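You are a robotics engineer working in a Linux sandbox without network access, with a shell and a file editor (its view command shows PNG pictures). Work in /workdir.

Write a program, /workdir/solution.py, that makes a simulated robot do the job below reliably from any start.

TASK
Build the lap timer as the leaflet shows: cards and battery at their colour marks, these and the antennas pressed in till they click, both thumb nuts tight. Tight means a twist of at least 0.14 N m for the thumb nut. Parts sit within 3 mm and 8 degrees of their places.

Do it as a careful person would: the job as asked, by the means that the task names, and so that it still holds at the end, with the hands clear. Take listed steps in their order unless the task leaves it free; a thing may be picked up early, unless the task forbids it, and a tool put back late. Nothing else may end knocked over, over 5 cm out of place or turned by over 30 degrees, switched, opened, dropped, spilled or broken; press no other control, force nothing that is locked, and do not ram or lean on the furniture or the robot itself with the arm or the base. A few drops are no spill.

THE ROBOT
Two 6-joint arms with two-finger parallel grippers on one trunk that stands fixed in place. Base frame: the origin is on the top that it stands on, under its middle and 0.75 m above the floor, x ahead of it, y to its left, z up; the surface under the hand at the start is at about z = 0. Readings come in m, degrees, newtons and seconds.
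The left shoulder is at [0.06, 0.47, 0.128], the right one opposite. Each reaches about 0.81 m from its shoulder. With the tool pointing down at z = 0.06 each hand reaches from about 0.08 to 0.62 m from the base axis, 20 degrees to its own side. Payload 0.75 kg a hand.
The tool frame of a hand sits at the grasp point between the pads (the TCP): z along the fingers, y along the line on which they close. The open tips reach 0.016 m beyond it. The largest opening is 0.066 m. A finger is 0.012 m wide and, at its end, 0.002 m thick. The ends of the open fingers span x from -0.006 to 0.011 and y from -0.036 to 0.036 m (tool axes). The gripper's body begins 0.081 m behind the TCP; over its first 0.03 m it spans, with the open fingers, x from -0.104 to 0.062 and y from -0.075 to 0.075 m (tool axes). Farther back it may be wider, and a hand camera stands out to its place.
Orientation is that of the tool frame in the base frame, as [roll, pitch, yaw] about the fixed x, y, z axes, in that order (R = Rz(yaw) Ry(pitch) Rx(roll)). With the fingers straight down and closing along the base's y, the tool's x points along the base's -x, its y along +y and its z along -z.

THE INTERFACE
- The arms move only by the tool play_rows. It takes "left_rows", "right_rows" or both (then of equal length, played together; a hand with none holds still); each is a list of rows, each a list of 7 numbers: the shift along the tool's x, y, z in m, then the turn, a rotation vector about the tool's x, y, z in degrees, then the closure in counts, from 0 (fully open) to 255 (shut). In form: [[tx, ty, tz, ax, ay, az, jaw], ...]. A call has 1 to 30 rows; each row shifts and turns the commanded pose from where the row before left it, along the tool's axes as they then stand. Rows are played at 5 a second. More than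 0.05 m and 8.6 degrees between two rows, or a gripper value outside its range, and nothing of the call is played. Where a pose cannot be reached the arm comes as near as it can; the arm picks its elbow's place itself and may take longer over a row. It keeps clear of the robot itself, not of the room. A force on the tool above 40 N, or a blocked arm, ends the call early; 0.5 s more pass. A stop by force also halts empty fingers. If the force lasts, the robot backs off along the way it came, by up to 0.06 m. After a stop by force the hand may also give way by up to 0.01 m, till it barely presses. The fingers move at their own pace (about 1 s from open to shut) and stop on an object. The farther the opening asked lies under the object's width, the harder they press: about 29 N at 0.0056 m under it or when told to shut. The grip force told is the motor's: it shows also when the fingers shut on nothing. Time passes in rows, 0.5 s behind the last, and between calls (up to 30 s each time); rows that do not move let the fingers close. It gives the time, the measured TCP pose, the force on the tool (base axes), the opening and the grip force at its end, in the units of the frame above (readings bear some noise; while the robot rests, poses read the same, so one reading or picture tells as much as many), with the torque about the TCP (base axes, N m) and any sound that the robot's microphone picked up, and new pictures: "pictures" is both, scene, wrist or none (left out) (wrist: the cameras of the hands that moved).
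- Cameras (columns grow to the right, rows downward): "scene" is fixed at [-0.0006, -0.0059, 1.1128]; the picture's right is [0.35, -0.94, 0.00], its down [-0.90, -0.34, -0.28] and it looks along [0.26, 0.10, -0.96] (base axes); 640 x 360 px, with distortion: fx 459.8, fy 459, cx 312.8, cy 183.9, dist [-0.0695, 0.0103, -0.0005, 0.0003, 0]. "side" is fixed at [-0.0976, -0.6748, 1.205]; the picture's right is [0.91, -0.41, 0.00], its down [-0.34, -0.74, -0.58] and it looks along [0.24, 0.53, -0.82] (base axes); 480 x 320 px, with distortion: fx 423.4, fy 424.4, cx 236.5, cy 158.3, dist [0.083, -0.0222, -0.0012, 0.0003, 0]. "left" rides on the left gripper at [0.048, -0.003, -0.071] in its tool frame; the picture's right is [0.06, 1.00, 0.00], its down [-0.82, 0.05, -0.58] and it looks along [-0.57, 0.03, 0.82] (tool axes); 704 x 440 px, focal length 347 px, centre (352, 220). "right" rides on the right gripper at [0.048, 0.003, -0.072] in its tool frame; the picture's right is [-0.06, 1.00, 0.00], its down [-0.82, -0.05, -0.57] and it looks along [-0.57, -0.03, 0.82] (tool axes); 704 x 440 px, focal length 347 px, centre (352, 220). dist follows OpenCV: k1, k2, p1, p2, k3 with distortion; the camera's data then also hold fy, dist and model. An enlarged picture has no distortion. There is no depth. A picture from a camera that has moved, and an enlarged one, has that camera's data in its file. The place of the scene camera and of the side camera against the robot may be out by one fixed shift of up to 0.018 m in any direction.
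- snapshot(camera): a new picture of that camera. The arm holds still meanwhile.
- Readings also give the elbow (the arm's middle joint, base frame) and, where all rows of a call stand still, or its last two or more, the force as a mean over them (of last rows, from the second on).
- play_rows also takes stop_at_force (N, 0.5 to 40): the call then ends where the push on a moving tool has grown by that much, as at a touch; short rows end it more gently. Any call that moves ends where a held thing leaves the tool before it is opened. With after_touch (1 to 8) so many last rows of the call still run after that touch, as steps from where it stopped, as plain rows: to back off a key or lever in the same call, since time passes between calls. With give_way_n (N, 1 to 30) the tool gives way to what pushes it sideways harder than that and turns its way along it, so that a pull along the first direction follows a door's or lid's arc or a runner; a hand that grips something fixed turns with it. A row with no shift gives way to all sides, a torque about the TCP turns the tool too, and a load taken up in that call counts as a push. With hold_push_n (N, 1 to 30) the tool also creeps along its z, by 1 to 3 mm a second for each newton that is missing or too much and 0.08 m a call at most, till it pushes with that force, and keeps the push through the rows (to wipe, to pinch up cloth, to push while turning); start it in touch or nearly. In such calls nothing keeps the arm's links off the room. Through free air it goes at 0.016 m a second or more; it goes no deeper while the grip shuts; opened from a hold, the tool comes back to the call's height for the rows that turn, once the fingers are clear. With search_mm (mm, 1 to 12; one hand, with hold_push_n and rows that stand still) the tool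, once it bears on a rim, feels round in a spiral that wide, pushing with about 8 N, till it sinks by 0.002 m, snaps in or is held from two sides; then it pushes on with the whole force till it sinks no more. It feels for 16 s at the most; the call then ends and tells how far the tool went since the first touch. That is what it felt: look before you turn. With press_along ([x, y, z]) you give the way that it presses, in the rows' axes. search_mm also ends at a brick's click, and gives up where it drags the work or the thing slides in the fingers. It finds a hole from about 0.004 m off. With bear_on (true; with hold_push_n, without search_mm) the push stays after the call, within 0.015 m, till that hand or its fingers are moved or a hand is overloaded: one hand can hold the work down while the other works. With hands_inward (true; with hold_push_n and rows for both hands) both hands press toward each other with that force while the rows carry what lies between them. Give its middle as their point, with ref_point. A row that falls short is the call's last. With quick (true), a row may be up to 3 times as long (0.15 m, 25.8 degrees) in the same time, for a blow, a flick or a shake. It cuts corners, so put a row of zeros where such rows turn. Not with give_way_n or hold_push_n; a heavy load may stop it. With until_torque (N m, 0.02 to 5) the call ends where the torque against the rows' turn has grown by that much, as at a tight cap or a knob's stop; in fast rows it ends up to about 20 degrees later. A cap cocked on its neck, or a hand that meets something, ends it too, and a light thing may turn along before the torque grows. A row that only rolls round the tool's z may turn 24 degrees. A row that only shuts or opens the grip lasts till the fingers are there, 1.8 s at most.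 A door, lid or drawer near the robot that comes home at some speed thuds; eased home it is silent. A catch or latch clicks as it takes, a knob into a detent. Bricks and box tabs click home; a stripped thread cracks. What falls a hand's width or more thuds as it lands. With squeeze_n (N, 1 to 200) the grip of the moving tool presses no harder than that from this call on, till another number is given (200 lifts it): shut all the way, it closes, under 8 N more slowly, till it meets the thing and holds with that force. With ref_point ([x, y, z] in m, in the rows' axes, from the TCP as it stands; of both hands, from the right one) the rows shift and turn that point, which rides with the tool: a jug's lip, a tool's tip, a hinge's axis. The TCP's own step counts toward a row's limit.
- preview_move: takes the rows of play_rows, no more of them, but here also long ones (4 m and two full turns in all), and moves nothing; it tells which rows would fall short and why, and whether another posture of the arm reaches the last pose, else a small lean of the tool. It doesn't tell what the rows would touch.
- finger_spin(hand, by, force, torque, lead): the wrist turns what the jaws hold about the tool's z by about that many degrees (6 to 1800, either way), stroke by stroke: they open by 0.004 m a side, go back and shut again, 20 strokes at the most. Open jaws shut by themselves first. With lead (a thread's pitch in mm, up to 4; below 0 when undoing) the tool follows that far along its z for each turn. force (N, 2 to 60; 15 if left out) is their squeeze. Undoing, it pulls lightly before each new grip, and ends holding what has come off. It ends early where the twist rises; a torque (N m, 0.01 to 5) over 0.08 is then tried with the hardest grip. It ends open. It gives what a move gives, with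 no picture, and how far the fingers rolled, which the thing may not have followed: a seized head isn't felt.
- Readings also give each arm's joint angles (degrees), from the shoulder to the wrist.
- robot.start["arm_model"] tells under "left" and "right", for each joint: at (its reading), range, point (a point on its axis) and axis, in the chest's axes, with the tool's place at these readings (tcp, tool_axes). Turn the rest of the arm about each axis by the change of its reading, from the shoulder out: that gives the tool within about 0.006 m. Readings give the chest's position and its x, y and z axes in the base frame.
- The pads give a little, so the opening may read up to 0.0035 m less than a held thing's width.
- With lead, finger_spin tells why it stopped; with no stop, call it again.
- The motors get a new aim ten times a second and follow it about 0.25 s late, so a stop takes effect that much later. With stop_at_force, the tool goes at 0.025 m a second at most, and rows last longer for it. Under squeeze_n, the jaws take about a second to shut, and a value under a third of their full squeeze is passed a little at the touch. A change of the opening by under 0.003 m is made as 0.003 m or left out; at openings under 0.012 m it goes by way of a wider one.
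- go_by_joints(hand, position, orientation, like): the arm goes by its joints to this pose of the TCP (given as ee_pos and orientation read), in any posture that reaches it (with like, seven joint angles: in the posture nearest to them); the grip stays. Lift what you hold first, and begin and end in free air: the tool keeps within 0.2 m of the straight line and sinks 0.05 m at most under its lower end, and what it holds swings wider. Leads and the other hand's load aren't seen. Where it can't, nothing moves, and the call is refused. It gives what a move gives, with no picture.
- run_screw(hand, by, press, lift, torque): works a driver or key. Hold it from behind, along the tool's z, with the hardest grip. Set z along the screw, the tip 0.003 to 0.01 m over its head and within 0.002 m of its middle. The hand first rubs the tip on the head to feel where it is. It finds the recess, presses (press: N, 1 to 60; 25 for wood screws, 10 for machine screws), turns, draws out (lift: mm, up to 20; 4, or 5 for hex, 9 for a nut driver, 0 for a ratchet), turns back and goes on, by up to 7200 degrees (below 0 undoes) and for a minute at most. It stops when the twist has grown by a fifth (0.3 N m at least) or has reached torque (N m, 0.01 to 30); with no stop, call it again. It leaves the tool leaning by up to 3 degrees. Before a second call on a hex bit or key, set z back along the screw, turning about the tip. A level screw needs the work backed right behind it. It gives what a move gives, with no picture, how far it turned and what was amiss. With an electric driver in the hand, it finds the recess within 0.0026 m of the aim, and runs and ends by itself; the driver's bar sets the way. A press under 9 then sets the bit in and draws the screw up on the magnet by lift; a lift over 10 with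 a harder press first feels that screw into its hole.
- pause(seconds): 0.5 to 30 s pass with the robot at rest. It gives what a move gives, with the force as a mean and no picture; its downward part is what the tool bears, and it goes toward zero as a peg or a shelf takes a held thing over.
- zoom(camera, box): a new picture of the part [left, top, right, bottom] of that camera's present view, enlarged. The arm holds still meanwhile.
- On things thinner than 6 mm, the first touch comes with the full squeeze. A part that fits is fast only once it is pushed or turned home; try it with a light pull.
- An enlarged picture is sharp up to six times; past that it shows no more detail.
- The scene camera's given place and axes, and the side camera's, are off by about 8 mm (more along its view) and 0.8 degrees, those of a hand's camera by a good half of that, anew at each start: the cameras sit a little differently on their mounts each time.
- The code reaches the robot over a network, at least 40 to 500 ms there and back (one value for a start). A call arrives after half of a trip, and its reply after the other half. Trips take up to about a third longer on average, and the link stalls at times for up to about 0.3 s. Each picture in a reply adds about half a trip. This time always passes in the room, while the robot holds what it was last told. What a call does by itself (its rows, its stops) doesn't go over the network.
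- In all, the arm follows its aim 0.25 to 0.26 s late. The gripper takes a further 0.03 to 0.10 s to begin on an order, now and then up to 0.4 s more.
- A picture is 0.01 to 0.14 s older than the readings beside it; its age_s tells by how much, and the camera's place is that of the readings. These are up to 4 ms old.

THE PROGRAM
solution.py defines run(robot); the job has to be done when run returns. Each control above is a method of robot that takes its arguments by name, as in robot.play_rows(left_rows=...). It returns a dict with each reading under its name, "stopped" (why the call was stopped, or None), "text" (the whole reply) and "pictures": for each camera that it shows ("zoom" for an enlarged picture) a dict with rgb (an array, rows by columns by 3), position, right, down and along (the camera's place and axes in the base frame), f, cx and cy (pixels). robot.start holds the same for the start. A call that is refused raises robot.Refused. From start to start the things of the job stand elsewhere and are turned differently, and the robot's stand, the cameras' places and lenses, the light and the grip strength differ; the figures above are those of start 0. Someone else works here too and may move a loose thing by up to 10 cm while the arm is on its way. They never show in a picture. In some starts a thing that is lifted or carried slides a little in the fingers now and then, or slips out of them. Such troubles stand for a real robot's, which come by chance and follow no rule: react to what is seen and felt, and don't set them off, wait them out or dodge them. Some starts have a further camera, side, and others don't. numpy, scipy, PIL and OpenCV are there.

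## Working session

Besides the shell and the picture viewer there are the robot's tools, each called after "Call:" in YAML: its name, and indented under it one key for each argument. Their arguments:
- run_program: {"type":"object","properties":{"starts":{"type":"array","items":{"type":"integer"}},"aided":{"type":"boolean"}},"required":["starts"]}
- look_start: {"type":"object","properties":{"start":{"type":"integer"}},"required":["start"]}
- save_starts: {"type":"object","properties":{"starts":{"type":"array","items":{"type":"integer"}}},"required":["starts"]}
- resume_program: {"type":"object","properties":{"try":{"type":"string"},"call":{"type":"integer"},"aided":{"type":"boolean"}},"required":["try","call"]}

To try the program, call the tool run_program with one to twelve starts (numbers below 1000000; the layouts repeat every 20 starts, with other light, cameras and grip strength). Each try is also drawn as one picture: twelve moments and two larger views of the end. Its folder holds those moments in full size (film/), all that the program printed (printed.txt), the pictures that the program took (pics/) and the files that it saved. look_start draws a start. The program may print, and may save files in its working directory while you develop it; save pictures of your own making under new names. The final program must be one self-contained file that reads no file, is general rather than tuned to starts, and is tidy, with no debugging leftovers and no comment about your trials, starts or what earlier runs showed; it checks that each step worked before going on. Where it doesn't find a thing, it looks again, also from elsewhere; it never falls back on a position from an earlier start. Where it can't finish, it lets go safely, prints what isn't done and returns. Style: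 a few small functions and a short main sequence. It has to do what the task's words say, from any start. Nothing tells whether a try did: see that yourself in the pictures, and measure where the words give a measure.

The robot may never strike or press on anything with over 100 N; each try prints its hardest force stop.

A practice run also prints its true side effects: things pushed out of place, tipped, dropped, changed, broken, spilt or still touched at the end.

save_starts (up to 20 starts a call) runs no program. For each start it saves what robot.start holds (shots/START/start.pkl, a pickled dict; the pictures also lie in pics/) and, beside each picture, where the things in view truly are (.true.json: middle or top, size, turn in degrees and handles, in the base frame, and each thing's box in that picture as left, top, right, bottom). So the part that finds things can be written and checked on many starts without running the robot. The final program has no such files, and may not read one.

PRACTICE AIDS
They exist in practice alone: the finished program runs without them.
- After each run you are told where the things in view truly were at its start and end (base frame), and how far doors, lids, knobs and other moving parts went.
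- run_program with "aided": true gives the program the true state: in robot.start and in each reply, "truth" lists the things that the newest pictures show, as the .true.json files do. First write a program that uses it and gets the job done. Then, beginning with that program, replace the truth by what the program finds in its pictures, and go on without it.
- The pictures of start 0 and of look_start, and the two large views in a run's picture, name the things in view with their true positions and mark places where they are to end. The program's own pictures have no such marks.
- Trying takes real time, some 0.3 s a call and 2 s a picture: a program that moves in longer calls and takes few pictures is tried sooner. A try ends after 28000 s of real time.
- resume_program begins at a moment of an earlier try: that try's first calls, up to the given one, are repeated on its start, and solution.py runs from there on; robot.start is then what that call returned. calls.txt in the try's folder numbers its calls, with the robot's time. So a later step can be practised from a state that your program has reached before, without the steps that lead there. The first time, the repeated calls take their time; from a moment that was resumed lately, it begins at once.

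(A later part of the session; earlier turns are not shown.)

```bash
cd /workdir; mkdir -p v; cat > mont.py <<'E'
import pickle, numpy as np, cv2, json, sys
for k in range(0,20,4):
    ims=[]
    for i in range(k,k+4):
        s=pickle.load(open(f'shots/{i}/start.pkl','rb'))
        im=s['pictures']['scene']['rgb'][:,:,::-1].copy()
        im=cv2.resize(im,None,fx=1.5,fy=1.5,interpolation=cv2.INTER_CUBIC)
        cv2.putText(im,str(i),(5,25),0,1,(0,0,255),2)
        ims.append(im)
    cv2.imwrite(f'v/m{k}.png',np.vstack([np.hstack(ims[:2]),np.hstack(ims[2:])]))
E
python3 mont.py; python3 - <<'E'
import json,glob,pickle
for i in range(20):
    seen={}
    for f in sorted(glob.glob(f'/workdir/shots/{i}/pics/*.true.json')):
        for t in json.load(open(f))['things']:
            seen[(t['name'],tuple(t['centre']))]=t
    s=pickle.load(open(f'/workdir/shots/{i}/start.pkl','rb'))
    print('---',i, s['left_ee_pos'],s['right_ee_pos'],s['chest position'],s['arm_model']['left']['point'][1], list(s['pictures']), s['pictures']['scene']['position'], s['pictures']['scene']['f'])
    for (n,c),t in sorted(seen.items()):
        print('  ',n,c,t['size'],t['yaw'],t['tilt'],{k:v for k,v in t.items() if k not in('name','centre','size','yaw','tilt','box','foot_top_z')})
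E
```

```text
--- 0 [0.3224, 0.1465, 0.2707] [0.3171, -0.1541, 0.2117] [0.0, -0.0, 0.1281] [0.06, 0.47, 0.0] ['scene', 'right', 'left', 'side'] [-6.0000e-04 -5.9000e-03  1.1128e+00] 459.8
   antenna (0.334, -0.349, 0.043) [0.018, 0.018, 0.074] 177.0 0 {}
   antenna (0.337, -0.301, 0.043) [0.018, 0.018, 0.074] 177.0 0 {}
   antenna (0.34, -0.253, 0.043) [0.018, 0.018, 0.074] 177.0 0 {}
   antenna (0.342, -0.206, 0.043) [0.018, 0.018, 0.074] 177.0 0 {}
   antenna holder (0.338, -0.277, 0.007) [0.19, 0.05, 0.014] -93.0 0 {}
   card holder (0.269, 0.306, 0.007) [0.2, 0.05, 0.014] -69.0 0 {}
   leaflet (0.577, 0.006, 0.133) [0.42, 0.193, 0.265] -86.0 0 {}
   receiver card (0.238, 0.379, 0.025) [0.034, 0.009, 0.037] -159.0 1 {}
   receiver card (0.251, 0.344, 0.025) [0.034, 0.009, 0.037] -159.0 1 {}
   receiver card (0.265, 0.308, 0.025) [0.034, 0.009, 0.037] -159.0 0 {}
   receiver card (0.279, 0.273, 0.026) [0.034, 0.009, 0.037] -159.0 0 {}
   thumb nut (0.124, -0.289, 0.007) [0.02, 0.02, 0.013] 78.0 0 {}
   thumb nut (0.401, -0.19, 0.007) [0.02, 0.02, 0.013] 154.0 0 {}
   timer base (0.346, 0.02, 0.031) [0.256, 0.112, 0.062] -90.0 0 {}
   timer battery (0.203, 0.129, 0.011) [0.044, 0.022, 0.037] -56.0 90 {}
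   timer cover (0.461, 0.395, 0.02) [0.244, 0.058, 0.039] 115.0 0 {}
--- 1 [0.2832, 0.0556, 0.263] [0.2758, -0.2217, 0.3193] [0.0001, 0.0001, 0.128] [0.06, 0.47, 0.0] ['scene', 'right', 'left', 'side'] [-0.0853  0.0296  0.9559] 411.6
   antenna (0.383, -0.266, 0.043) [0.018, 0.018, 0.074] -169.0 0 {}
   antenna (0.392, -0.313, 0.043) [0.018, 0.018, 0.074] -169.0 0 {}
   antenna (0.402, -0.36, 0.043) [0.018, 0.018, 0.074] -169.0 0 {}
   antenna (0.411, -0.408, 0.043) [0.018, 0.018, 0.074] -169.0 0 {}
   antenna holder (0.397, -0.337, 0.007) [0.19, 0.05, 0.014] -79.0 0 {}
   card holder (0.23, 0.194, 0.007) [0.2, 0.05, 0.014] -96.0 0 {}
   leaflet (0.61, 0.002, 0.133) [0.42, 0.193, 0.265] -87.0 0 {}
   receiver card (0.223, 0.16, 0.026) [0.034, 0.009, 0.037] 174.0 0 {}
   receiver card (0.227, 0.197, 0.025) [0.034, 0.009, 0.037] 173.0 1 {}
   receiver card (0.231, 0.235, 0.025) [0.034, 0.009, 0.037] 174.0 1 {}
   receiver card (0.235, 0.273, 0.025) [0.034, 0.009, 0.037] 173.0 1 {}
   thumb nut (0.212, -0.239, 0.007) [0.02, 0.02, 0.013] -21.0 0 {}
   thumb nut (0.223, -0.143, 0.007) [0.02, 0.02, 0.013] 5.0 0 {}
   timer base (0.346, -0.08, 0.031) [0.256, 0.112, 0.062] -90.0 0 {}
   timer battery (0.219, -0.051, 0.011) [0.044, 0.022, 0.037] -99.0 90 {}
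   timer cover (0.351, 0.191, 0.02) [0.244, 0.058, 0.039] -81.0 0 {}
--- 2 [0.3355, 0.1077, 0.2116] [0.3157, -0.1568, 0.2122] [-0.0002, -0.0, 0.1278] [0.06, 0.47, 0.0] ['scene', 'right', 'left', 'side'] [-0.1271 -0.2231  1.3953] 459.8
   antenna (0.392, -0.203, 0.043) [0.018, 0.018, 0.074] -166.0 0 {}
   antenna (0.404, -0.25, 0.043) [0.018, 0.018, 0.074] -166.0 0 {}
   antenna (0.416, -0.296, 0.043) [0.018, 0.018, 0.074] -166.0 0 {}
   antenna (0.428, -0.343, 0.043) [0.018, 0.018, 0.074] -166.0 0 {}
   antenna holder (0.41, -0.273, 0.007) [0.19, 0.05, 0.014] -76.0 0 {}
   card holder (0.328, 0.232, 0.007) [0.2, 0.05, 0.014] -85.0 0 {}
   leaflet (0.587, -0.068, 0.133) [0.42, 0.193, 0.265] -94.0 0 {}
   receiver card (0.318, 0.31, 0.025) [0.034, 0.009, 0.037] -175.0 1 {}
   receiver card (0.321, 0.273, 0.025) [0.034, 0.009, 0.037] -175.0 1 {}
   receiver card (0.325, 0.235, 0.026) [0.034, 0.009, 0.037] -175.0 0 {}
   receiver card (0.328, 0.197, 0.026) [0.034, 0.009, 0.037] -175.0 0 {}
   thumb nut (0.239, -0.239, 0.007) [0.02, 0.02, 0.013] 128.0 0 {}
   thumb nut (0.316, -0.358, 0.007) [0.02, 0.02, 0.013] -115.0 0 {}
   timer base (0.287, -0.029, 0.031) [0.256, 0.112, 0.062] -36.0 0 {}
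   timer battery (0.213, 0.152, 0.011) [0.044, 0.022, 0.037] 75.0 90 {}
   timer cover (0.482, 0.32, 0.02) [0.244, 0.058, 0.039] -119.0 0 {}
--- 3 [0.2941, 0.1979, 0.2912] [0.3329, -0.1144, 0.2499] [0.0001, -0.0, 0.1281] [0.06, 0.47, 0.0] ['scene', 'right', 'left', 'side'] [ 0.0187 -0.0317  1.0267] 459.8
   antenna (0.331, -0.287, 0.043) [0.018, 0.018, 0.074] 161.0 0 {}
   antenna (0.346, -0.242, 0.043) [0.018, 0.018, 0.074] 161.0 0 {}
   antenna (0.362, -0.197, 0.043) [0.018, 0.018, 0.074] 161.0 0 {}
   antenna (0.378, -0.151, 0.043) [0.018, 0.018, 0.074] 161.0 0 {}
   antenna holder (0.354, -0.219, 0.007) [0.19, 0.05, 0.014] -109.0 0 {}
   card holder (0.259, 0.302, 0.007) [0.2, 0.05, 0.014] -90.0 0 {}
   leaflet (0.547, 0.031, 0.133) [0.42, 0.193, 0.265] -96.0 0 {}
   receiver card (0.256, 0.268, 0.026) [0.034, 0.009, 0.037] 180.0 0 {}
   receiver card (0.256, 0.305, 0.025) [0.034, 0.009, 0.037] 179.0 0 {}
   receiver card (0.257, 0.344, 0.025) [0.034, 0.009, 0.037] 180.0 1 {}
   receiver card (0.257, 0.381, 0.025) [0.034, 0.009, 0.037] 179.0 1 {}
   thumb nut (0.124, -0.131, 0.007) [0.02, 0.02, 0.013] -134.0 0 {}
   thumb nut (0.265, -0.119, 0.007) [0.02, 0.02, 0.013] 42.0 0 {}
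   timer base (0.227, 0.052, 0.031) [0.256, 0.112, 0.062] -23.0 0 {}
   timer battery (0.192, 0.219, 0.011) [0.044, 0.022, 0.037] 57.0 90 {}
   timer cover (0.365, 0.319, 0.02) [0.244, 0.058, 0.039] -96.0 0 {}
--- 4 [0.2875, -0.0052, 0.2105] [0.3429, -0.376, 0.2576] [0.0, -0.0, 0.1281] [0.06, 0.47, 0.0] ['scene', 'right', 'left', 'side'] [ 0.0058 -0.0797  1.0036] 459.8
   antenna (0.405, -0.41, 0.043) [0.018, 0.018, 0.074] 175.0 0 {}
   antenna (0.409, -0.362, 0.043) [0.018, 0.018, 0.074] 175.0 0 {}
   antenna (0.414, -0.314, 0.043) [0.018, 0.018, 0.074] 175.0 0 {}
   antenna (0.418, -0.267, 0.043) [0.018, 0.018, 0.074] 175.0 0 {}
   antenna holder (0.411, -0.338, 0.007) [0.19, 0.05, 0.014] -95.0 0 {}
   card holder (0.312, 0.164, 0.007) [0.2, 0.05, 0.014] -93.0 0 {}
   leaflet (0.579, -0.159, 0.133) [0.42, 0.193, 0.265] -93.0 0 {}
   receiver card (0.307, 0.13, 0.026) [0.034, 0.009, 0.037] 177.0 0 {}
   receiver card (0.309, 0.168, 0.025) [0.034, 0.009, 0.037] 177.0 0 {}
   receiver card (0.311, 0.206, 0.025) [0.034, 0.009, 0.037] 177.0 1 {}
   receiver card (0.313, 0.244, 0.025) [0.034, 0.009, 0.037] 176.0 1 {}
   thumb nut (0.237, -0.366, 0.007) [0.02, 0.02, 0.013] 162.0 0 {}
   thumb nut (0.272, -0.312, 0.007) [0.02, 0.02, 0.013] -16.0 0 {}
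   timer base (0.312, -0.144, 0.031) [0.256, 0.112, 0.062] 177.0 0 {}
   timer battery (0.284, 0.028, 0.011) [0.044, 0.022, 0.037] 126.0 90 {}
   timer cover (0.554, 0.164, 0.02) [0.244, 0.058, 0.039] 16.0 0 {}
--- 5 [0.3253, 0.1367, 0.2121] [0.301, -0.1845, 0.2926] [-0.0, -0.0, 0.128] [0.06, 0.47, 0.0] ['scene', 'right', 'left', 'side'] [-0.1371 -0.1091  1.0391] 450.3
   antenna (0.344, -0.319, 0.043) [0.018, 0.018, 0.074] 171.0 0 {}
   antenna (0.351, -0.272, 0.043) [0.018, 0.018, 0.074] 171.0 0 {}
   antenna (0.359, -0.224, 0.043) [0.018, 0.018, 0.074] 171.0 0 {}
   antenna (0.366, -0.177, 0.043) [0.018, 0.018, 0.074] 171.0 0 {}
   antenna holder (0.355, -0.248, 0.007) [0.19, 0.05, 0.014] -99.0 0 {}
   card holder (0.235, 0.196, 0.007) [0.2, 0.05, 0.014] -98.0 0 {}
   leaflet (0.528, -0.055, 0.133) [0.42, 0.193, 0.265] -93.0 0 {}
   receiver card (0.227, 0.163, 0.026) [0.034, 0.009, 0.037] 172.0 0 {}
   receiver card (0.233, 0.2, 0.025) [0.034, 0.009, 0.037] 171.0 1 {}
   receiver card (0.238, 0.238, 0.025) [0.034, 0.009, 0.037] 172.0 1 {}
   receiver card (0.244, 0.275, 0.025) [0.034, 0.009, 0.037] 171.0 1 {}
   thumb nut (0.108, -0.193, 0.007) [0.02, 0.02, 0.013] -7.0 0 {}
   thumb nut (0.197, -0.139, 0.007) [0.02, 0.02, 0.013] -5.0 0 {}
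   timer base (0.256, -0.035, 0.031) [0.256, 0.112, 0.062] 178.0 0 {}
   timer battery (0.039, 0.131, 0.011) [0.044, 0.022, 0.037] -3.0 90 {}
   timer cover (0.349, 0.295, 0.02) [0.244, 0.058, 0.039] 92.0 0 {}
--- 6 [0.347, 0.0602, 0.2106] [0.3179, -0.1517, 0.2127] [-0.0001, -0.0001, 0.128] [0.06, 0.47, 0.0] ['scene', 'right', 'left', 'side'] [-0.1008 -0.0169  0.944 ] 459.8
   antenna (0.339, -0.209, 0.043) [0.018, 0.018, 0.074] -167.0 0 {}
   antenna (0.349, -0.256, 0.043) [0.018, 0.018, 0.074] -167.0 0 {}
   antenna (0.36, -0.302, 0.043) [0.018, 0.018, 0.074] -167.0 0 {}
   antenna (0.371, -0.349, 0.043) [0.018, 0.018, 0.074] -167.0 0 {}
   antenna holder (0.355, -0.279, 0.007) [0.19, 0.05, 0.014] -77.0 0 {}
   card holder (0.263, 0.267, 0.007) [0.2, 0.05, 0.014] -86.0 0 {}
   leaflet (0.553, -0.005, 0.133) [0.42, 0.193, 0.265] -85.0 0 {}
   receiver card (0.254, 0.346, 0.025) [0.034, 0.009, 0.037] -176.0 1 {}
   receiver card (0.257, 0.308, 0.025) [0.034, 0.009, 0.037] -176.0 0 {}
   receiver card (0.26, 0.27, 0.025) [0.034, 0.009, 0.037] -176.0 0 {}
   receiver card (0.263, 0.233, 0.026) [0.034, 0.009, 0.037] -176.0 0 {}
   thumb nut (0.105, -0.11, 0.007) [0.02, 0.02, 0.013] 123.0 0 {}
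   thumb nut (0.172, -0.203, 0.007) [0.02, 0.02, 0.013] -8.0 0 {}
   timer base (0.29, -0.059, 0.031) [0.256, 0.112, 0.062] -175.0 0 {}
   timer battery (0.262, 0.086, 0.011) [0.044, 0.022, 0.037] 157.0 90 {}
   timer cover (0.373, 0.212, 0.02) [0.244, 0.058, 0.039] -83.0 0 {}
--- 7 [0.3411, 0.0866, 0.2113] [0.3418, -0.2405, 0.2569] [0.0, -0.0, 0.128] [0.06, 0.47, 0.0] ['scene', 'right', 'left', 'side'] [ 0.4165 -0.2254  1.464 ] 443.4
   antenna (0.335, -0.284, 0.043) [0.018, 0.018, 0.074] -178.0 0 {}
   antenna (0.337, -0.332, 0.043) [0.018, 0.018, 0.074] -178.0 0 {}
   antenna (0.339, -0.38, 0.043) [0.018, 0.018, 0.074] -178.0 0 {}
   antenna (0.341, -0.428, 0.043) [0.018, 0.018, 0.074] -178.0 0 {}
   antenna holder (0.338, -0.356, 0.007) [0.19, 0.05, 0.014] -88.0 0 {}
   card holder (0.286, 0.204, 0.007) [0.2, 0.05, 0.014] -90.0 0 {}
   leaflet (0.519, -0.123, 0.133) [0.42, 0.193, 0.265] -95.0 0 {}
   receiver card (0.282, 0.245, 0.025) [0.034, 0.009, 0.037] 180.0 1 {}
   receiver card (0.282, 0.283, 0.025) [0.034, 0.009, 0.037] -180.0 1 {}
   receiver card (0.283, 0.17, 0.026) [0.034, 0.009, 0.037] -180.0 0 {}
   receiver card (0.283, 0.207, 0.025) [0.034, 0.009, 0.037] 180.0 1 {}
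   thumb nut (0.13, -0.264, 0.007) [0.02, 0.02, 0.013] 144.0 0 {}
   timer base (0.237, -0.027, 0.031) [0.256, 0.112, 0.062] -16.0 0 {}
   timer battery (0.212, 0.166, 0.011) [0.044, 0.022, 0.037] -157.0 90 {}
   timer cover (0.507, 0.246, 0.02) [0.244, 0.058, 0.039] 26.0 0 {}
--- 8 [0.3203, 0.1501, 0.2659] [0.3955, -0.4708, 0.2601] [0.0, -0.0, 0.1279] [0.06, 0.47, 0.0] ['scene', 'right', 'left', 'side'] [ 0.0058 -0.0472  1.1157] 459.8
   antenna (0.326, -0.153, 0.043) [0.018, 0.018, 0.074] -167.0 0 {}
   antenna (0.337, -0.2, 0.043) [0.018, 0.018, 0.074] -167.0 0 {}
   antenna (0.347, -0.247, 0.043) [0.018, 0.018, 0.074] -167.0 0 {}
   antenna (0.358, -0.293, 0.043) [0.018, 0.018, 0.074] -167.0 0 {}
   antenna holder (0.342, -0.223, 0.007) [0.19, 0.05, 0.014] -77.0 0 {}
   card holder (0.136, 0.296, 0.007) [0.2, 0.05, 0.014] -105.0 0 {}
   leaflet (0.556, 0.074, 0.133) [0.42, 0.193, 0.265] -90.0 0 {}
   receiver card (0.124, 0.264, 0.026) [0.034, 0.009, 0.037] 165.0 0 {}
   receiver card (0.134, 0.3, 0.026) [0.034, 0.009, 0.037] 165.0 0 {}
   receiver card (0.144, 0.337, 0.025) [0.034, 0.009, 0.037] 165.0 1 {}
   receiver card (0.154, 0.373, 0.025) [0.034, 0.009, 0.037] 165.0 1 {}
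   thumb nut (0.222, -0.131, 0.007) [0.02, 0.02, 0.013] -144.0 0 {}
   thumb nut (0.234, -0.179, 0.007) [0.02, 0.02, 0.013] 116.0 0 {}
   timer base (0.222, 0.026, 0.031) [0.256, 0.112, 0.062] 21.0 0 {}
   timer battery (0.248, 0.195, 0.011) [0.044, 0.022, 0.037] -11.0 90 {}
   timer cover (0.371, 0.277, 0.02) [0.244, 0.058, 0.039] 110.0 0 {}
--- 9 [0.3947, 0.4683, 0.2018] [0.2771, -0.3146, 0.3366] [0.0002, 0.0, 0.1281] [0.06, 0.47, 0.0] ['scene', 'right', 'left', 'side'] [-0.042  -0.0431  1.092 ] 459.8
   antenna (0.297, -0.327, 0.043) [0.018, 0.018, 0.074] -166.0 0 {}
   antenna (0.308, -0.374, 0.043) [0.018, 0.018, 0.074] -166.0 0 {}
   antenna (0.319, -0.421, 0.043) [0.018, 0.018, 0.074] -166.0 0 {}
   antenna (0.331, -0.467, 0.043) [0.018, 0.018, 0.074] -166.0 0 {}
   antenna holder (0.314, -0.397, 0.007) [0.19, 0.05, 0.014] -76.0 0 {}
   cracked boom (0.218, 0.541, 0.024) [0.135, 0.034, 0.048] -82.0 0 {}
   leaflet (0.533, -0.189, 0.133) [0.42, 0.193, 0.265] -100.0 0 {}
   receiver card (0.248, 0.237, 0.025) [0.034, 0.009, 0.037] -171.0 1 {}
   receiver card (0.254, 0.2, 0.025) [0.034, 0.009, 0.037] -171.0 1 {}
   receiver card (0.26, 0.162, 0.026) [0.034, 0.009, 0.037] -171.0 0 {}
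   receiver card (0.266, 0.125, 0.026) [0.034, 0.009, 0.037] -171.0 0 {}
   thumb nut (0.133, -0.148, 0.007) [0.02, 0.02, 0.013] 21.0 0 {}
   thumb nut (0.155, -0.377, 0.007) [0.02, 0.02, 0.013] -102.0 0 {}
   timer base (0.296, -0.13, 0.031) [0.256, 0.112, 0.062] -90.0 0 {}
   timer battery (0.17, -0.014, 0.011) [0.044, 0.022, 0.037] 37.0 90 {}
   timer cover (0.054, 0.194, 0.02) [0.244, 0.058, 0.039] -70.0 0 {}
--- 10 [0.2872, 0.0102, 0.2107] [0.3288, -0.3674, 0.3071] [-0.0, -0.0002, 0.128] [0.06, 0.47, 0.0] ['scene', 'right', 'left', 'side'] [-0.066  -0.0218  1.0734] 459.8
   antenna (0.243, -0.312, 0.043) [0.018, 0.018, 0.074] -163.0 0 {}
   antenna (0.257, -0.357, 0.043) [0.018, 0.018, 0.074] -163.0 0 {}
   antenna (0.272, -0.403, 0.043) [0.018, 0.018, 0.074] -163.0 0 {}
   antenna (0.286, -0.449, 0.043) [0.018, 0.018, 0.074] -163.0 0 {}
   antenna holder (0.265, -0.38, 0.007) [0.19, 0.05, 0.014] -73.0 0 {}
   card holder (0.185, 0.159, 0.007) [0.2, 0.05, 0.014] -90.0 0 {}
   leaflet (0.488, -0.171, 0.133) [0.42, 0.193, 0.265] -93.0 0 {}
   receiver card (0.181, 0.125, 0.026) [0.034, 0.009, 0.037] 180.0 0 {}
   receiver card (0.182, 0.162, 0.025) [0.034, 0.009, 0.037] 179.0 1 {}
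   receiver card (0.182, 0.201, 0.025) [0.034, 0.009, 0.037] 180.0 0 {}
   receiver card (0.182, 0.238, 0.025) [0.034, 0.009, 0.037] 179.0 1 {}
   thumb nut (0.037, -0.318, 0.007) [0.02, 0.02, 0.013] 114.0 0 {}
   thumb nut (0.228, -0.222, 0.007) [0.02, 0.02, 0.013] -162.0 0 {}
   timer base (0.212, -0.084, 0.031) [0.256, 0.112, 0.062] -161.0 0 {}
   timer battery (0.333, 0.047, 0.011) [0.044, 0.022, 0.037] -24.0 90 {}
   timer cover (0.427, 0.236, 0.02) [0.244, 0.058, 0.039] 141.0 0 {}
--- 11 [0.3383, 0.1002, 0.2548] [0.3068, -0.1753, 0.2725] [-0.0, -0.0, 0.128] [0.06, 0.47, 0.0] ['scene', 'right', 'left', 'side'] [0.0282 0.1563 1.0148] 385.7
   antenna (0.424, -0.313, 0.043) [0.018, 0.018, 0.074] 180.0 0 {}
   antenna (0.424, -0.265, 0.043) [0.018, 0.018, 0.074] 180.0 0 {}
   antenna (0.424, -0.217, 0.043) [0.018, 0.018, 0.074] 180.0 0 {}
   antenna (0.424, -0.169, 0.043) [0.018, 0.018, 0.074] 180.0 0 {}
   antenna holder (0.424, -0.241, 0.007) [0.19, 0.05, 0.014] -90.0 0 {}
   card holder (0.243, 0.216, 0.007) [0.2, 0.05, 0.014] -103.0 0 {}
   leaflet (0.617, -0.027, 0.133) [0.42, 0.193, 0.265] -93.0 0 {}
   receiver card (0.233, 0.184, 0.026) [0.034, 0.009, 0.037] 167.0 0 {}
   receiver card (0.241, 0.22, 0.025) [0.034, 0.009, 0.037] 167.0 0 {}
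   receiver card (0.25, 0.257, 0.025) [0.034, 0.009, 0.037] 167.0 1 {}
   receiver card (0.258, 0.294, 0.025) [0.034, 0.009, 0.037] 167.0 0 {}
   thumb nut (0.305, -0.181, 0.007) [0.02, 0.02, 0.013] 105.0 0 {}
   thumb nut (0.405, -0.394, 0.007) [0.02, 0.02, 0.013] -43.0 0 {}
   timer base (0.329, -0.044, 0.031) [0.256, 0.112, 0.062] 7.0 0 {}
   timer battery (0.284, 0.071, 0.011) [0.044, 0.022, 0.037] -47.0 90 {}
   timer cover (0.398, 0.247, 0.02) [0.244, 0.058, 0.039] -109.0 0 {}
--- 12 [0.2877, -0.0094, 0.2102] [0.3643, -0.4441, 0.3229] [-0.0, -0.0, 0.1279] [0.06, 0.47, 0.0] ['scene', 'right', 'left', 'side'] [0.1599 0.1126 1.1238] 405.9
   antenna (0.332, -0.412, 0.043) [0.018, 0.018, 0.074] 180.0 0 {}
   antenna (0.332, -0.364, 0.043) [0.018, 0.018, 0.074] 180.0 0 {}
   antenna (0.332, -0.316, 0.043) [0.018, 0.018, 0.074] 180.0 0 {}
   antenna (0.332, -0.268, 0.043) [0.018, 0.018, 0.074] 180.0 0 {}
   antenna holder (0.332, -0.34, 0.007) [0.19, 0.05, 0.014] -90.0 0 {}
   card holder (0.271, 0.172, 0.007) [0.2, 0.05, 0.014] -99.0 0 {}
   leaflet (0.51, -0.041, 0.133) [0.42, 0.193, 0.265] -80.0 0 {}
   receiver card (0.262, 0.139, 0.026) [0.034, 0.009, 0.037] 171.0 0 {}
   receiver card (0.268, 0.176, 0.025) [0.034, 0.009, 0.037] 170.0 0 {}
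   receiver card (0.274, 0.214, 0.025) [0.034, 0.009, 0.037] 171.0 0 {}
   receiver card (0.28, 0.251, 0.025) [0.034, 0.009, 0.037] 170.0 1 {}
   thumb nut (0.158, -0.391, 0.007) [0.02, 0.02, 0.013] 58.0 0 {}
   thumb nut (0.246, -0.328, 0.007) [0.02, 0.02, 0.013] -136.0 0 {}
   timer base (0.206, -0.163, 0.031) [0.256, 0.112, 0.062] -176.0 0 {}
   timer battery (0.144, 0.035, 0.011) [0.044, 0.022, 0.037] 85.0 90 {}
   timer cover (0.327, 0.357, 0.02) [0.244, 0.058, 0.039] -172.0 0 {}
--- 13 [0.3712, 0.1911, 0.2119] [0.3944, -0.4704, 0.2049] [0.0001, 0.0001, 0.1281] [0.06, 0.47, 0.0] ['scene', 'right', 'left', 'side'] [ 0.184  -0.1771  1.0999] 413.5
   antenna (0.246, -0.132, 0.043) [0.018, 0.018, 0.074] -177.0 0 {}
   antenna (0.248, -0.18, 0.043) [0.018, 0.018, 0.074] -177.0 0 {}
   antenna (0.25, -0.228, 0.043) [0.018, 0.018, 0.074] -177.0 0 {}
   antenna (0.252, -0.276, 0.043) [0.018, 0.018, 0.074] -177.0 0 {}
   antenna holder (0.249, -0.204, 0.007) [0.19, 0.05, 0.014] -87.0 0 {}
   card holder (0.209, 0.22, 0.007) [0.2, 0.05, 0.014] -90.0 0 {}
   leaflet (0.499, -0.135, 0.133) [0.42, 0.193, 0.265] -94.0 0 {}
   receiver card (0.205, 0.186, 0.026) [0.034, 0.009, 0.037] 180.0 0 {}
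   receiver card (0.206, 0.224, 0.025) [0.034, 0.009, 0.037] 179.0 0 {}
   receiver card (0.206, 0.262, 0.025) [0.034, 0.009, 0.037] 180.0 0 {}
   receiver card (0.206, 0.3, 0.025) [0.034, 0.009, 0.037] 179.0 1 {}
   thumb nut (0.054, -0.201, 0.007) [0.02, 0.02, 0.013] -6.0 0 {}
   thumb nut (0.163, -0.284, 0.007) [0.02, 0.02, 0.013] 98.0 0 {}
   timer base (0.201, 0.006, 0.031) [0.256, 0.112, 0.062] 179.0 0 {}
   timer battery (0.266, 0.169, 0.011) [0.044, 0.022, 0.037] -91.0 90 {}
   timer cover (0.452, 0.186, 0.02) [0.244, 0.058, 0.039] 9.0 0 {}
--- 14 [0.3949, 0.4685, 0.202] [0.3002, -0.2911, 0.3156] [-0.0003, -0.0, 0.1281] [0.06, 0.47, 0.0] ['scene', 'right', 'left', 'side'] [-0.1469 -0.0052  1.0619] 459.8
   antenna (0.332, -0.362, 0.043) [0.018, 0.018, 0.074] 180.0 0 {}
   antenna (0.332, -0.314, 0.043) [0.018, 0.018, 0.074] 180.0 0 {}
   antenna (0.332, -0.266, 0.043) [0.018, 0.018, 0.074] 180.0 0 {}
   antenna (0.332, -0.218, 0.043) [0.018, 0.018, 0.074] 180.0 0 {}
   antenna holder (0.332, -0.29, 0.007) [0.19, 0.05, 0.014] -90.0 0 {}
   cracked boom (0.218, 0.641, 0.024) [0.135, 0.034, 0.048] -82.0 0 {}
   leaflet (0.478, -0.093, 0.133) [0.42, 0.193, 0.265] -89.0 0 {}
   receiver card (0.134, 0.173, 0.026) [0.034, 0.009, 0.037] 166.0 0 {}
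   receiver card (0.143, 0.209, 0.025) [0.034, 0.009, 0.037] 165.0 0 {}
   receiver card (0.152, 0.246, 0.025) [0.034, 0.009, 0.037] 166.0 1 {}
   receiver card (0.162, 0.283, 0.025) [0.034, 0.009, 0.037] 165.0 1 {}
   thumb nut (0.241, -0.232, 0.007) [0.02, 0.02, 0.013] -25.0 0 {}
   thumb nut (0.278, -0.162, 0.007) [0.02, 0.02, 0.013] -173.0 0 {}
   timer base (0.145, -0.15, 0.031) [0.256, 0.112, 0.062] 92.0 0 {}
   timer battery (0.272, 0.056, 0.011) [0.044, 0.022, 0.037] 169.0 90 {}
   timer cover (0.427, 0.329, 0.02) [0.244, 0.058, 0.039] -79.0 0 {}
--- 15 [0.3471, 0.0581, 0.2109] [0.308, -0.1745, 0.2637] [-0.0, 0.0, 0.128] [0.06, 0.47, 0.0] ['scene', 'right', 'left', 'side'] [ 0.081  -0.1267  1.0329] 407.1
   antenna (0.409, -0.359, 0.043) [0.018, 0.018, 0.074] 174.0 0 {}
   antenna (0.414, -0.311, 0.043) [0.018, 0.018, 0.074] 174.0 0 {}
   antenna (0.419, -0.263, 0.043) [0.018, 0.018, 0.074] 174.0 0 {}
   antenna (0.423, -0.216, 0.043) [0.018, 0.018, 0.074] 174.0 0 {}
   antenna holder (0.416, -0.287, 0.007) [0.19, 0.05, 0.014] -96.0 0 {}
   card holder (0.243, 0.266, 0.007) [0.2, 0.05, 0.014] -106.0 0 {}
   leaflet (0.614, -0.004, 0.133) [0.42, 0.193, 0.265] -86.0 0 {}
   receiver card (0.231, 0.234, 0.026) [0.034, 0.009, 0.037] 164.0 0 {}
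   receiver card (0.242, 0.27, 0.025) [0.034, 0.009, 0.037] 163.0 0 {}
   receiver card (0.252, 0.307, 0.025) [0.034, 0.009, 0.037] 164.0 0 {}
   receiver card (0.263, 0.343, 0.025) [0.034, 0.009, 0.037] 163.0 1 {}
   thumb nut (0.178, -0.309, 0.007) [0.02, 0.02, 0.013] 84.0 0 {}
   thumb nut (0.219, -0.19, 0.007) [0.02, 0.02, 0.013] -69.0 0 {}
   timer base (0.304, -0.068, 0.031) [0.256, 0.112, 0.062] -10.0 0 {}
   timer battery (0.341, 0.075, 0.011) [0.044, 0.022, 0.037] -150.0 90 {}
   timer cover (0.439, 0.27, 0.02) [0.244, 0.058, 0.039] 83.0 0 {}
--- 16 [0.3418, 0.0856, 0.2115] [0.3857, -0.2393, 0.213] [-0.0001, -0.0001, 0.1281] [0.06, 0.47, 0.0] ['scene', 'right', 'left', 'side'] [-0.0887 -0.0219  1.0891] 459.8
   antenna (0.332, -0.331, 0.043) [0.018, 0.018, 0.074] 171.0 0 {}
   antenna (0.34, -0.283, 0.043) [0.018, 0.018, 0.074] 171.0 0 {}
   antenna (0.348, -0.236, 0.043) [0.018, 0.018, 0.074] 171.0 0 {}
   antenna (0.355, -0.189, 0.043) [0.018, 0.018, 0.074] 171.0 0 {}
   antenna holder (0.344, -0.26, 0.007) [0.19, 0.05, 0.014] -99.0 0 {}
   card holder (0.285, 0.187, 0.007) [0.2, 0.05, 0.014] -62.0 0 {}
   leaflet (0.565, -0.146, 0.133) [0.42, 0.193, 0.265] -91.0 0 {}
   receiver card (0.244, 0.255, 0.025) [0.034, 0.009, 0.037] -152.0 1 {}
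   receiver card (0.262, 0.222, 0.025) [0.034, 0.009, 0.037] -152.0 0 {}
   receiver card (0.28, 0.189, 0.026) [0.034, 0.009, 0.037] -152.0 0 {}
   receiver card (0.298, 0.156, 0.026) [0.034, 0.009, 0.037] -152.0 0 {}
   thumb nut (0.162, -0.335, 0.007) [0.02, 0.02, 0.013] -12.0 0 {}
   thumb nut (0.201, -0.272, 0.007) [0.02, 0.02, 0.013] -55.0 0 {}
   timer base (0.286, -0.036, 0.031) [0.256, 0.112, 0.062] 155.0 0 {}
   timer battery (0.088, 0.091, 0.011) [0.044, 0.022, 0.037] -35.0 90 {}
   timer cover (0.488, 0.277, 0.02) [0.244, 0.058, 0.039] 89.0 0 {}
--- 17 [0.3671, 0.1999, 0.2126] [0.3318, -0.1161, 0.2118] [0.0001, 0.0, 0.1281] [0.06, 0.47, 0.0] ['scene', 'right', 'left', 'side'] [-0.0879  0.0627  1.0113] 454.0
   antenna (0.401, -0.312, 0.043) [0.018, 0.018, 0.074] 159.0 0 {}
   antenna (0.418, -0.267, 0.043) [0.018, 0.018, 0.074] 159.0 0 {}
   antenna (0.435, -0.222, 0.043) [0.018, 0.018, 0.074] 159.0 0 {}
   antenna (0.452, -0.178, 0.043) [0.018, 0.018, 0.074] 159.0 0 {}
   antenna holder (0.426, -0.245, 0.007) [0.19, 0.05, 0.014] -111.0 0 {}
   card holder (0.213, 0.308, 0.007) [0.2, 0.05, 0.014] -104.0 0 {}
   leaflet (0.592, 0.105, 0.133) [0.42, 0.193, 0.265] -88.0 0 {}
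   receiver card (0.205, 0.275, 0.026) [0.034, 0.009, 0.037] 166.0 0 {}
   receiver card (0.214, 0.312, 0.026) [0.034, 0.009, 0.037] 166.0 0 {}
   receiver card (0.223, 0.349, 0.026) [0.034, 0.009, 0.037] 166.0 0 {}
   receiver card (0.233, 0.386, 0.026) [0.034, 0.009, 0.037] 166.0 0 {}
   thumb nut (0.131, -0.169, 0.007) [0.02, 0.02, 0.013] -97.0 0 {}
   thumb nut (0.234, -0.165, 0.007) [0.02, 0.02, 0.013] 67.0 0 {}
   timer base (0.3, 0.05, 0.031) [0.256, 0.112, 0.062] -23.0 0 {}
   timer battery (0.194, 0.233, 0.026) [0.044, 0.022, 0.037] 166.0 0 {}
   timer cover (0.361, 0.334, 0.02) [0.244, 0.058, 0.039] 76.0 0 {}
--- 18 [0.3954, 0.4683, 0.2028] [0.3946, -0.469, 0.2022] [0.0001, -0.0002, 0.1282] [0.06, 0.47, 0.0] ['scene', 'right', 'left', 'side'] [-0.0611  0.0834  1.1416] 453.9
   antenna (0.255, -0.419, 0.043) [0.018, 0.018, 0.074] 174.0 0 {}
   antenna (0.26, -0.372, 0.043) [0.018, 0.018, 0.074] 174.0 0 {}
   antenna (0.266, -0.324, 0.043) [0.018, 0.018, 0.074] 174.0 0 {}
   antenna (0.271, -0.276, 0.043) [0.018, 0.018, 0.074] 174.0 0 {}
   antenna holder (0.263, -0.348, 0.007) [0.19, 0.05, 0.014] -96.0 0 {}
   boom (0.192, 0.801, 0.024) [0.135, 0.034, 0.048] -120.0 0 {}
   cracked boom (0.168, 0.591, 0.024) [0.135, 0.034, 0.048] -82.0 0 {}
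   receiver card (0.152, 0.125, 0.026) [0.034, 0.009, 0.037] 179.0 0 {}
   receiver card (0.152, 0.162, 0.025) [0.034, 0.009, 0.037] 179.0 0 {}
   receiver card (0.153, 0.2, 0.025) [0.034, 0.009, 0.037] 179.0 1 {}
   receiver card (0.154, 0.238, 0.025) [0.034, 0.009, 0.037] 179.0 1 {}
   thumb nut (0.118, -0.261, 0.007) [0.02, 0.02, 0.013] 143.0 0 {}
   thumb nut (0.231, -0.166, 0.007) [0.02, 0.02, 0.013] -92.0 0 {}
   timer base (0.327, -0.066, 0.031) [0.256, 0.112, 0.062] -94.0 0 {}
   timer battery (0.042, -0.08, 0.011) [0.044, 0.022, 0.037] -105.0 90 {}
   timer cover (0.27, 0.223, 0.02) [0.244, 0.058, 0.039] 102.0 0 {}
--- 19 [0.3495, 0.0419, 0.2105] [0.3101, -0.2817, 0.3131] [0.0, -0.0, 0.1281] [0.06, 0.47, 0.0] ['scene', 'right', 'left', 'side'] [ 0.087  -0.0204  1.0493] 374.2
   antenna (0.358, -0.253, 0.043) [0.018, 0.018, 0.074] -162.0 0 {}
   antenna (0.372, -0.299, 0.043) [0.018, 0.018, 0.074] -162.0 0 {}
   antenna (0.387, -0.344, 0.043) [0.018, 0.018, 0.074] -162.0 0 {}
   antenna (0.402, -0.39, 0.043) [0.018, 0.018, 0.074] -162.0 0 {}
   antenna holder (0.38, -0.321, 0.007) [0.19, 0.05, 0.014] -72.0 0 {}
   card holder (0.267, 0.176, 0.007) [0.2, 0.05, 0.014] -99.0 0 {}
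   leaflet (0.609, -0.221, 0.133) [0.42, 0.193, 0.265] -93.0 0 {}
   receiver card (0.258, 0.142, 0.026) [0.034, 0.009, 0.037] 171.0 0 {}
   receiver card (0.265, 0.18, 0.025) [0.034, 0.009, 0.037] 170.0 1 {}
   receiver card (0.271, 0.217, 0.025) [0.034, 0.009, 0.037] 171.0 0 {}
   receiver card (0.277, 0.255, 0.025) [0.034, 0.009, 0.037] 170.0 1 {}
   thumb nut (0.168, -0.401, 0.007) [0.02, 0.02, 0.013] -121.0 0 {}
   thumb nut (0.263, -0.282, 0.007) [0.02, 0.02, 0.013] -57.0 0 {}
   timer base (0.321, -0.101, 0.031) [0.256, 0.112, 0.062] -164.0 0 {}
   timer battery (0.152, -0.066, 0.011) [0.044, 0.022, 0.037] 113.0 90 {}
   timer cover (0.523, 0.127, 0.02) [0.244, 0.058, 0.039] -3.0 0 {}
```

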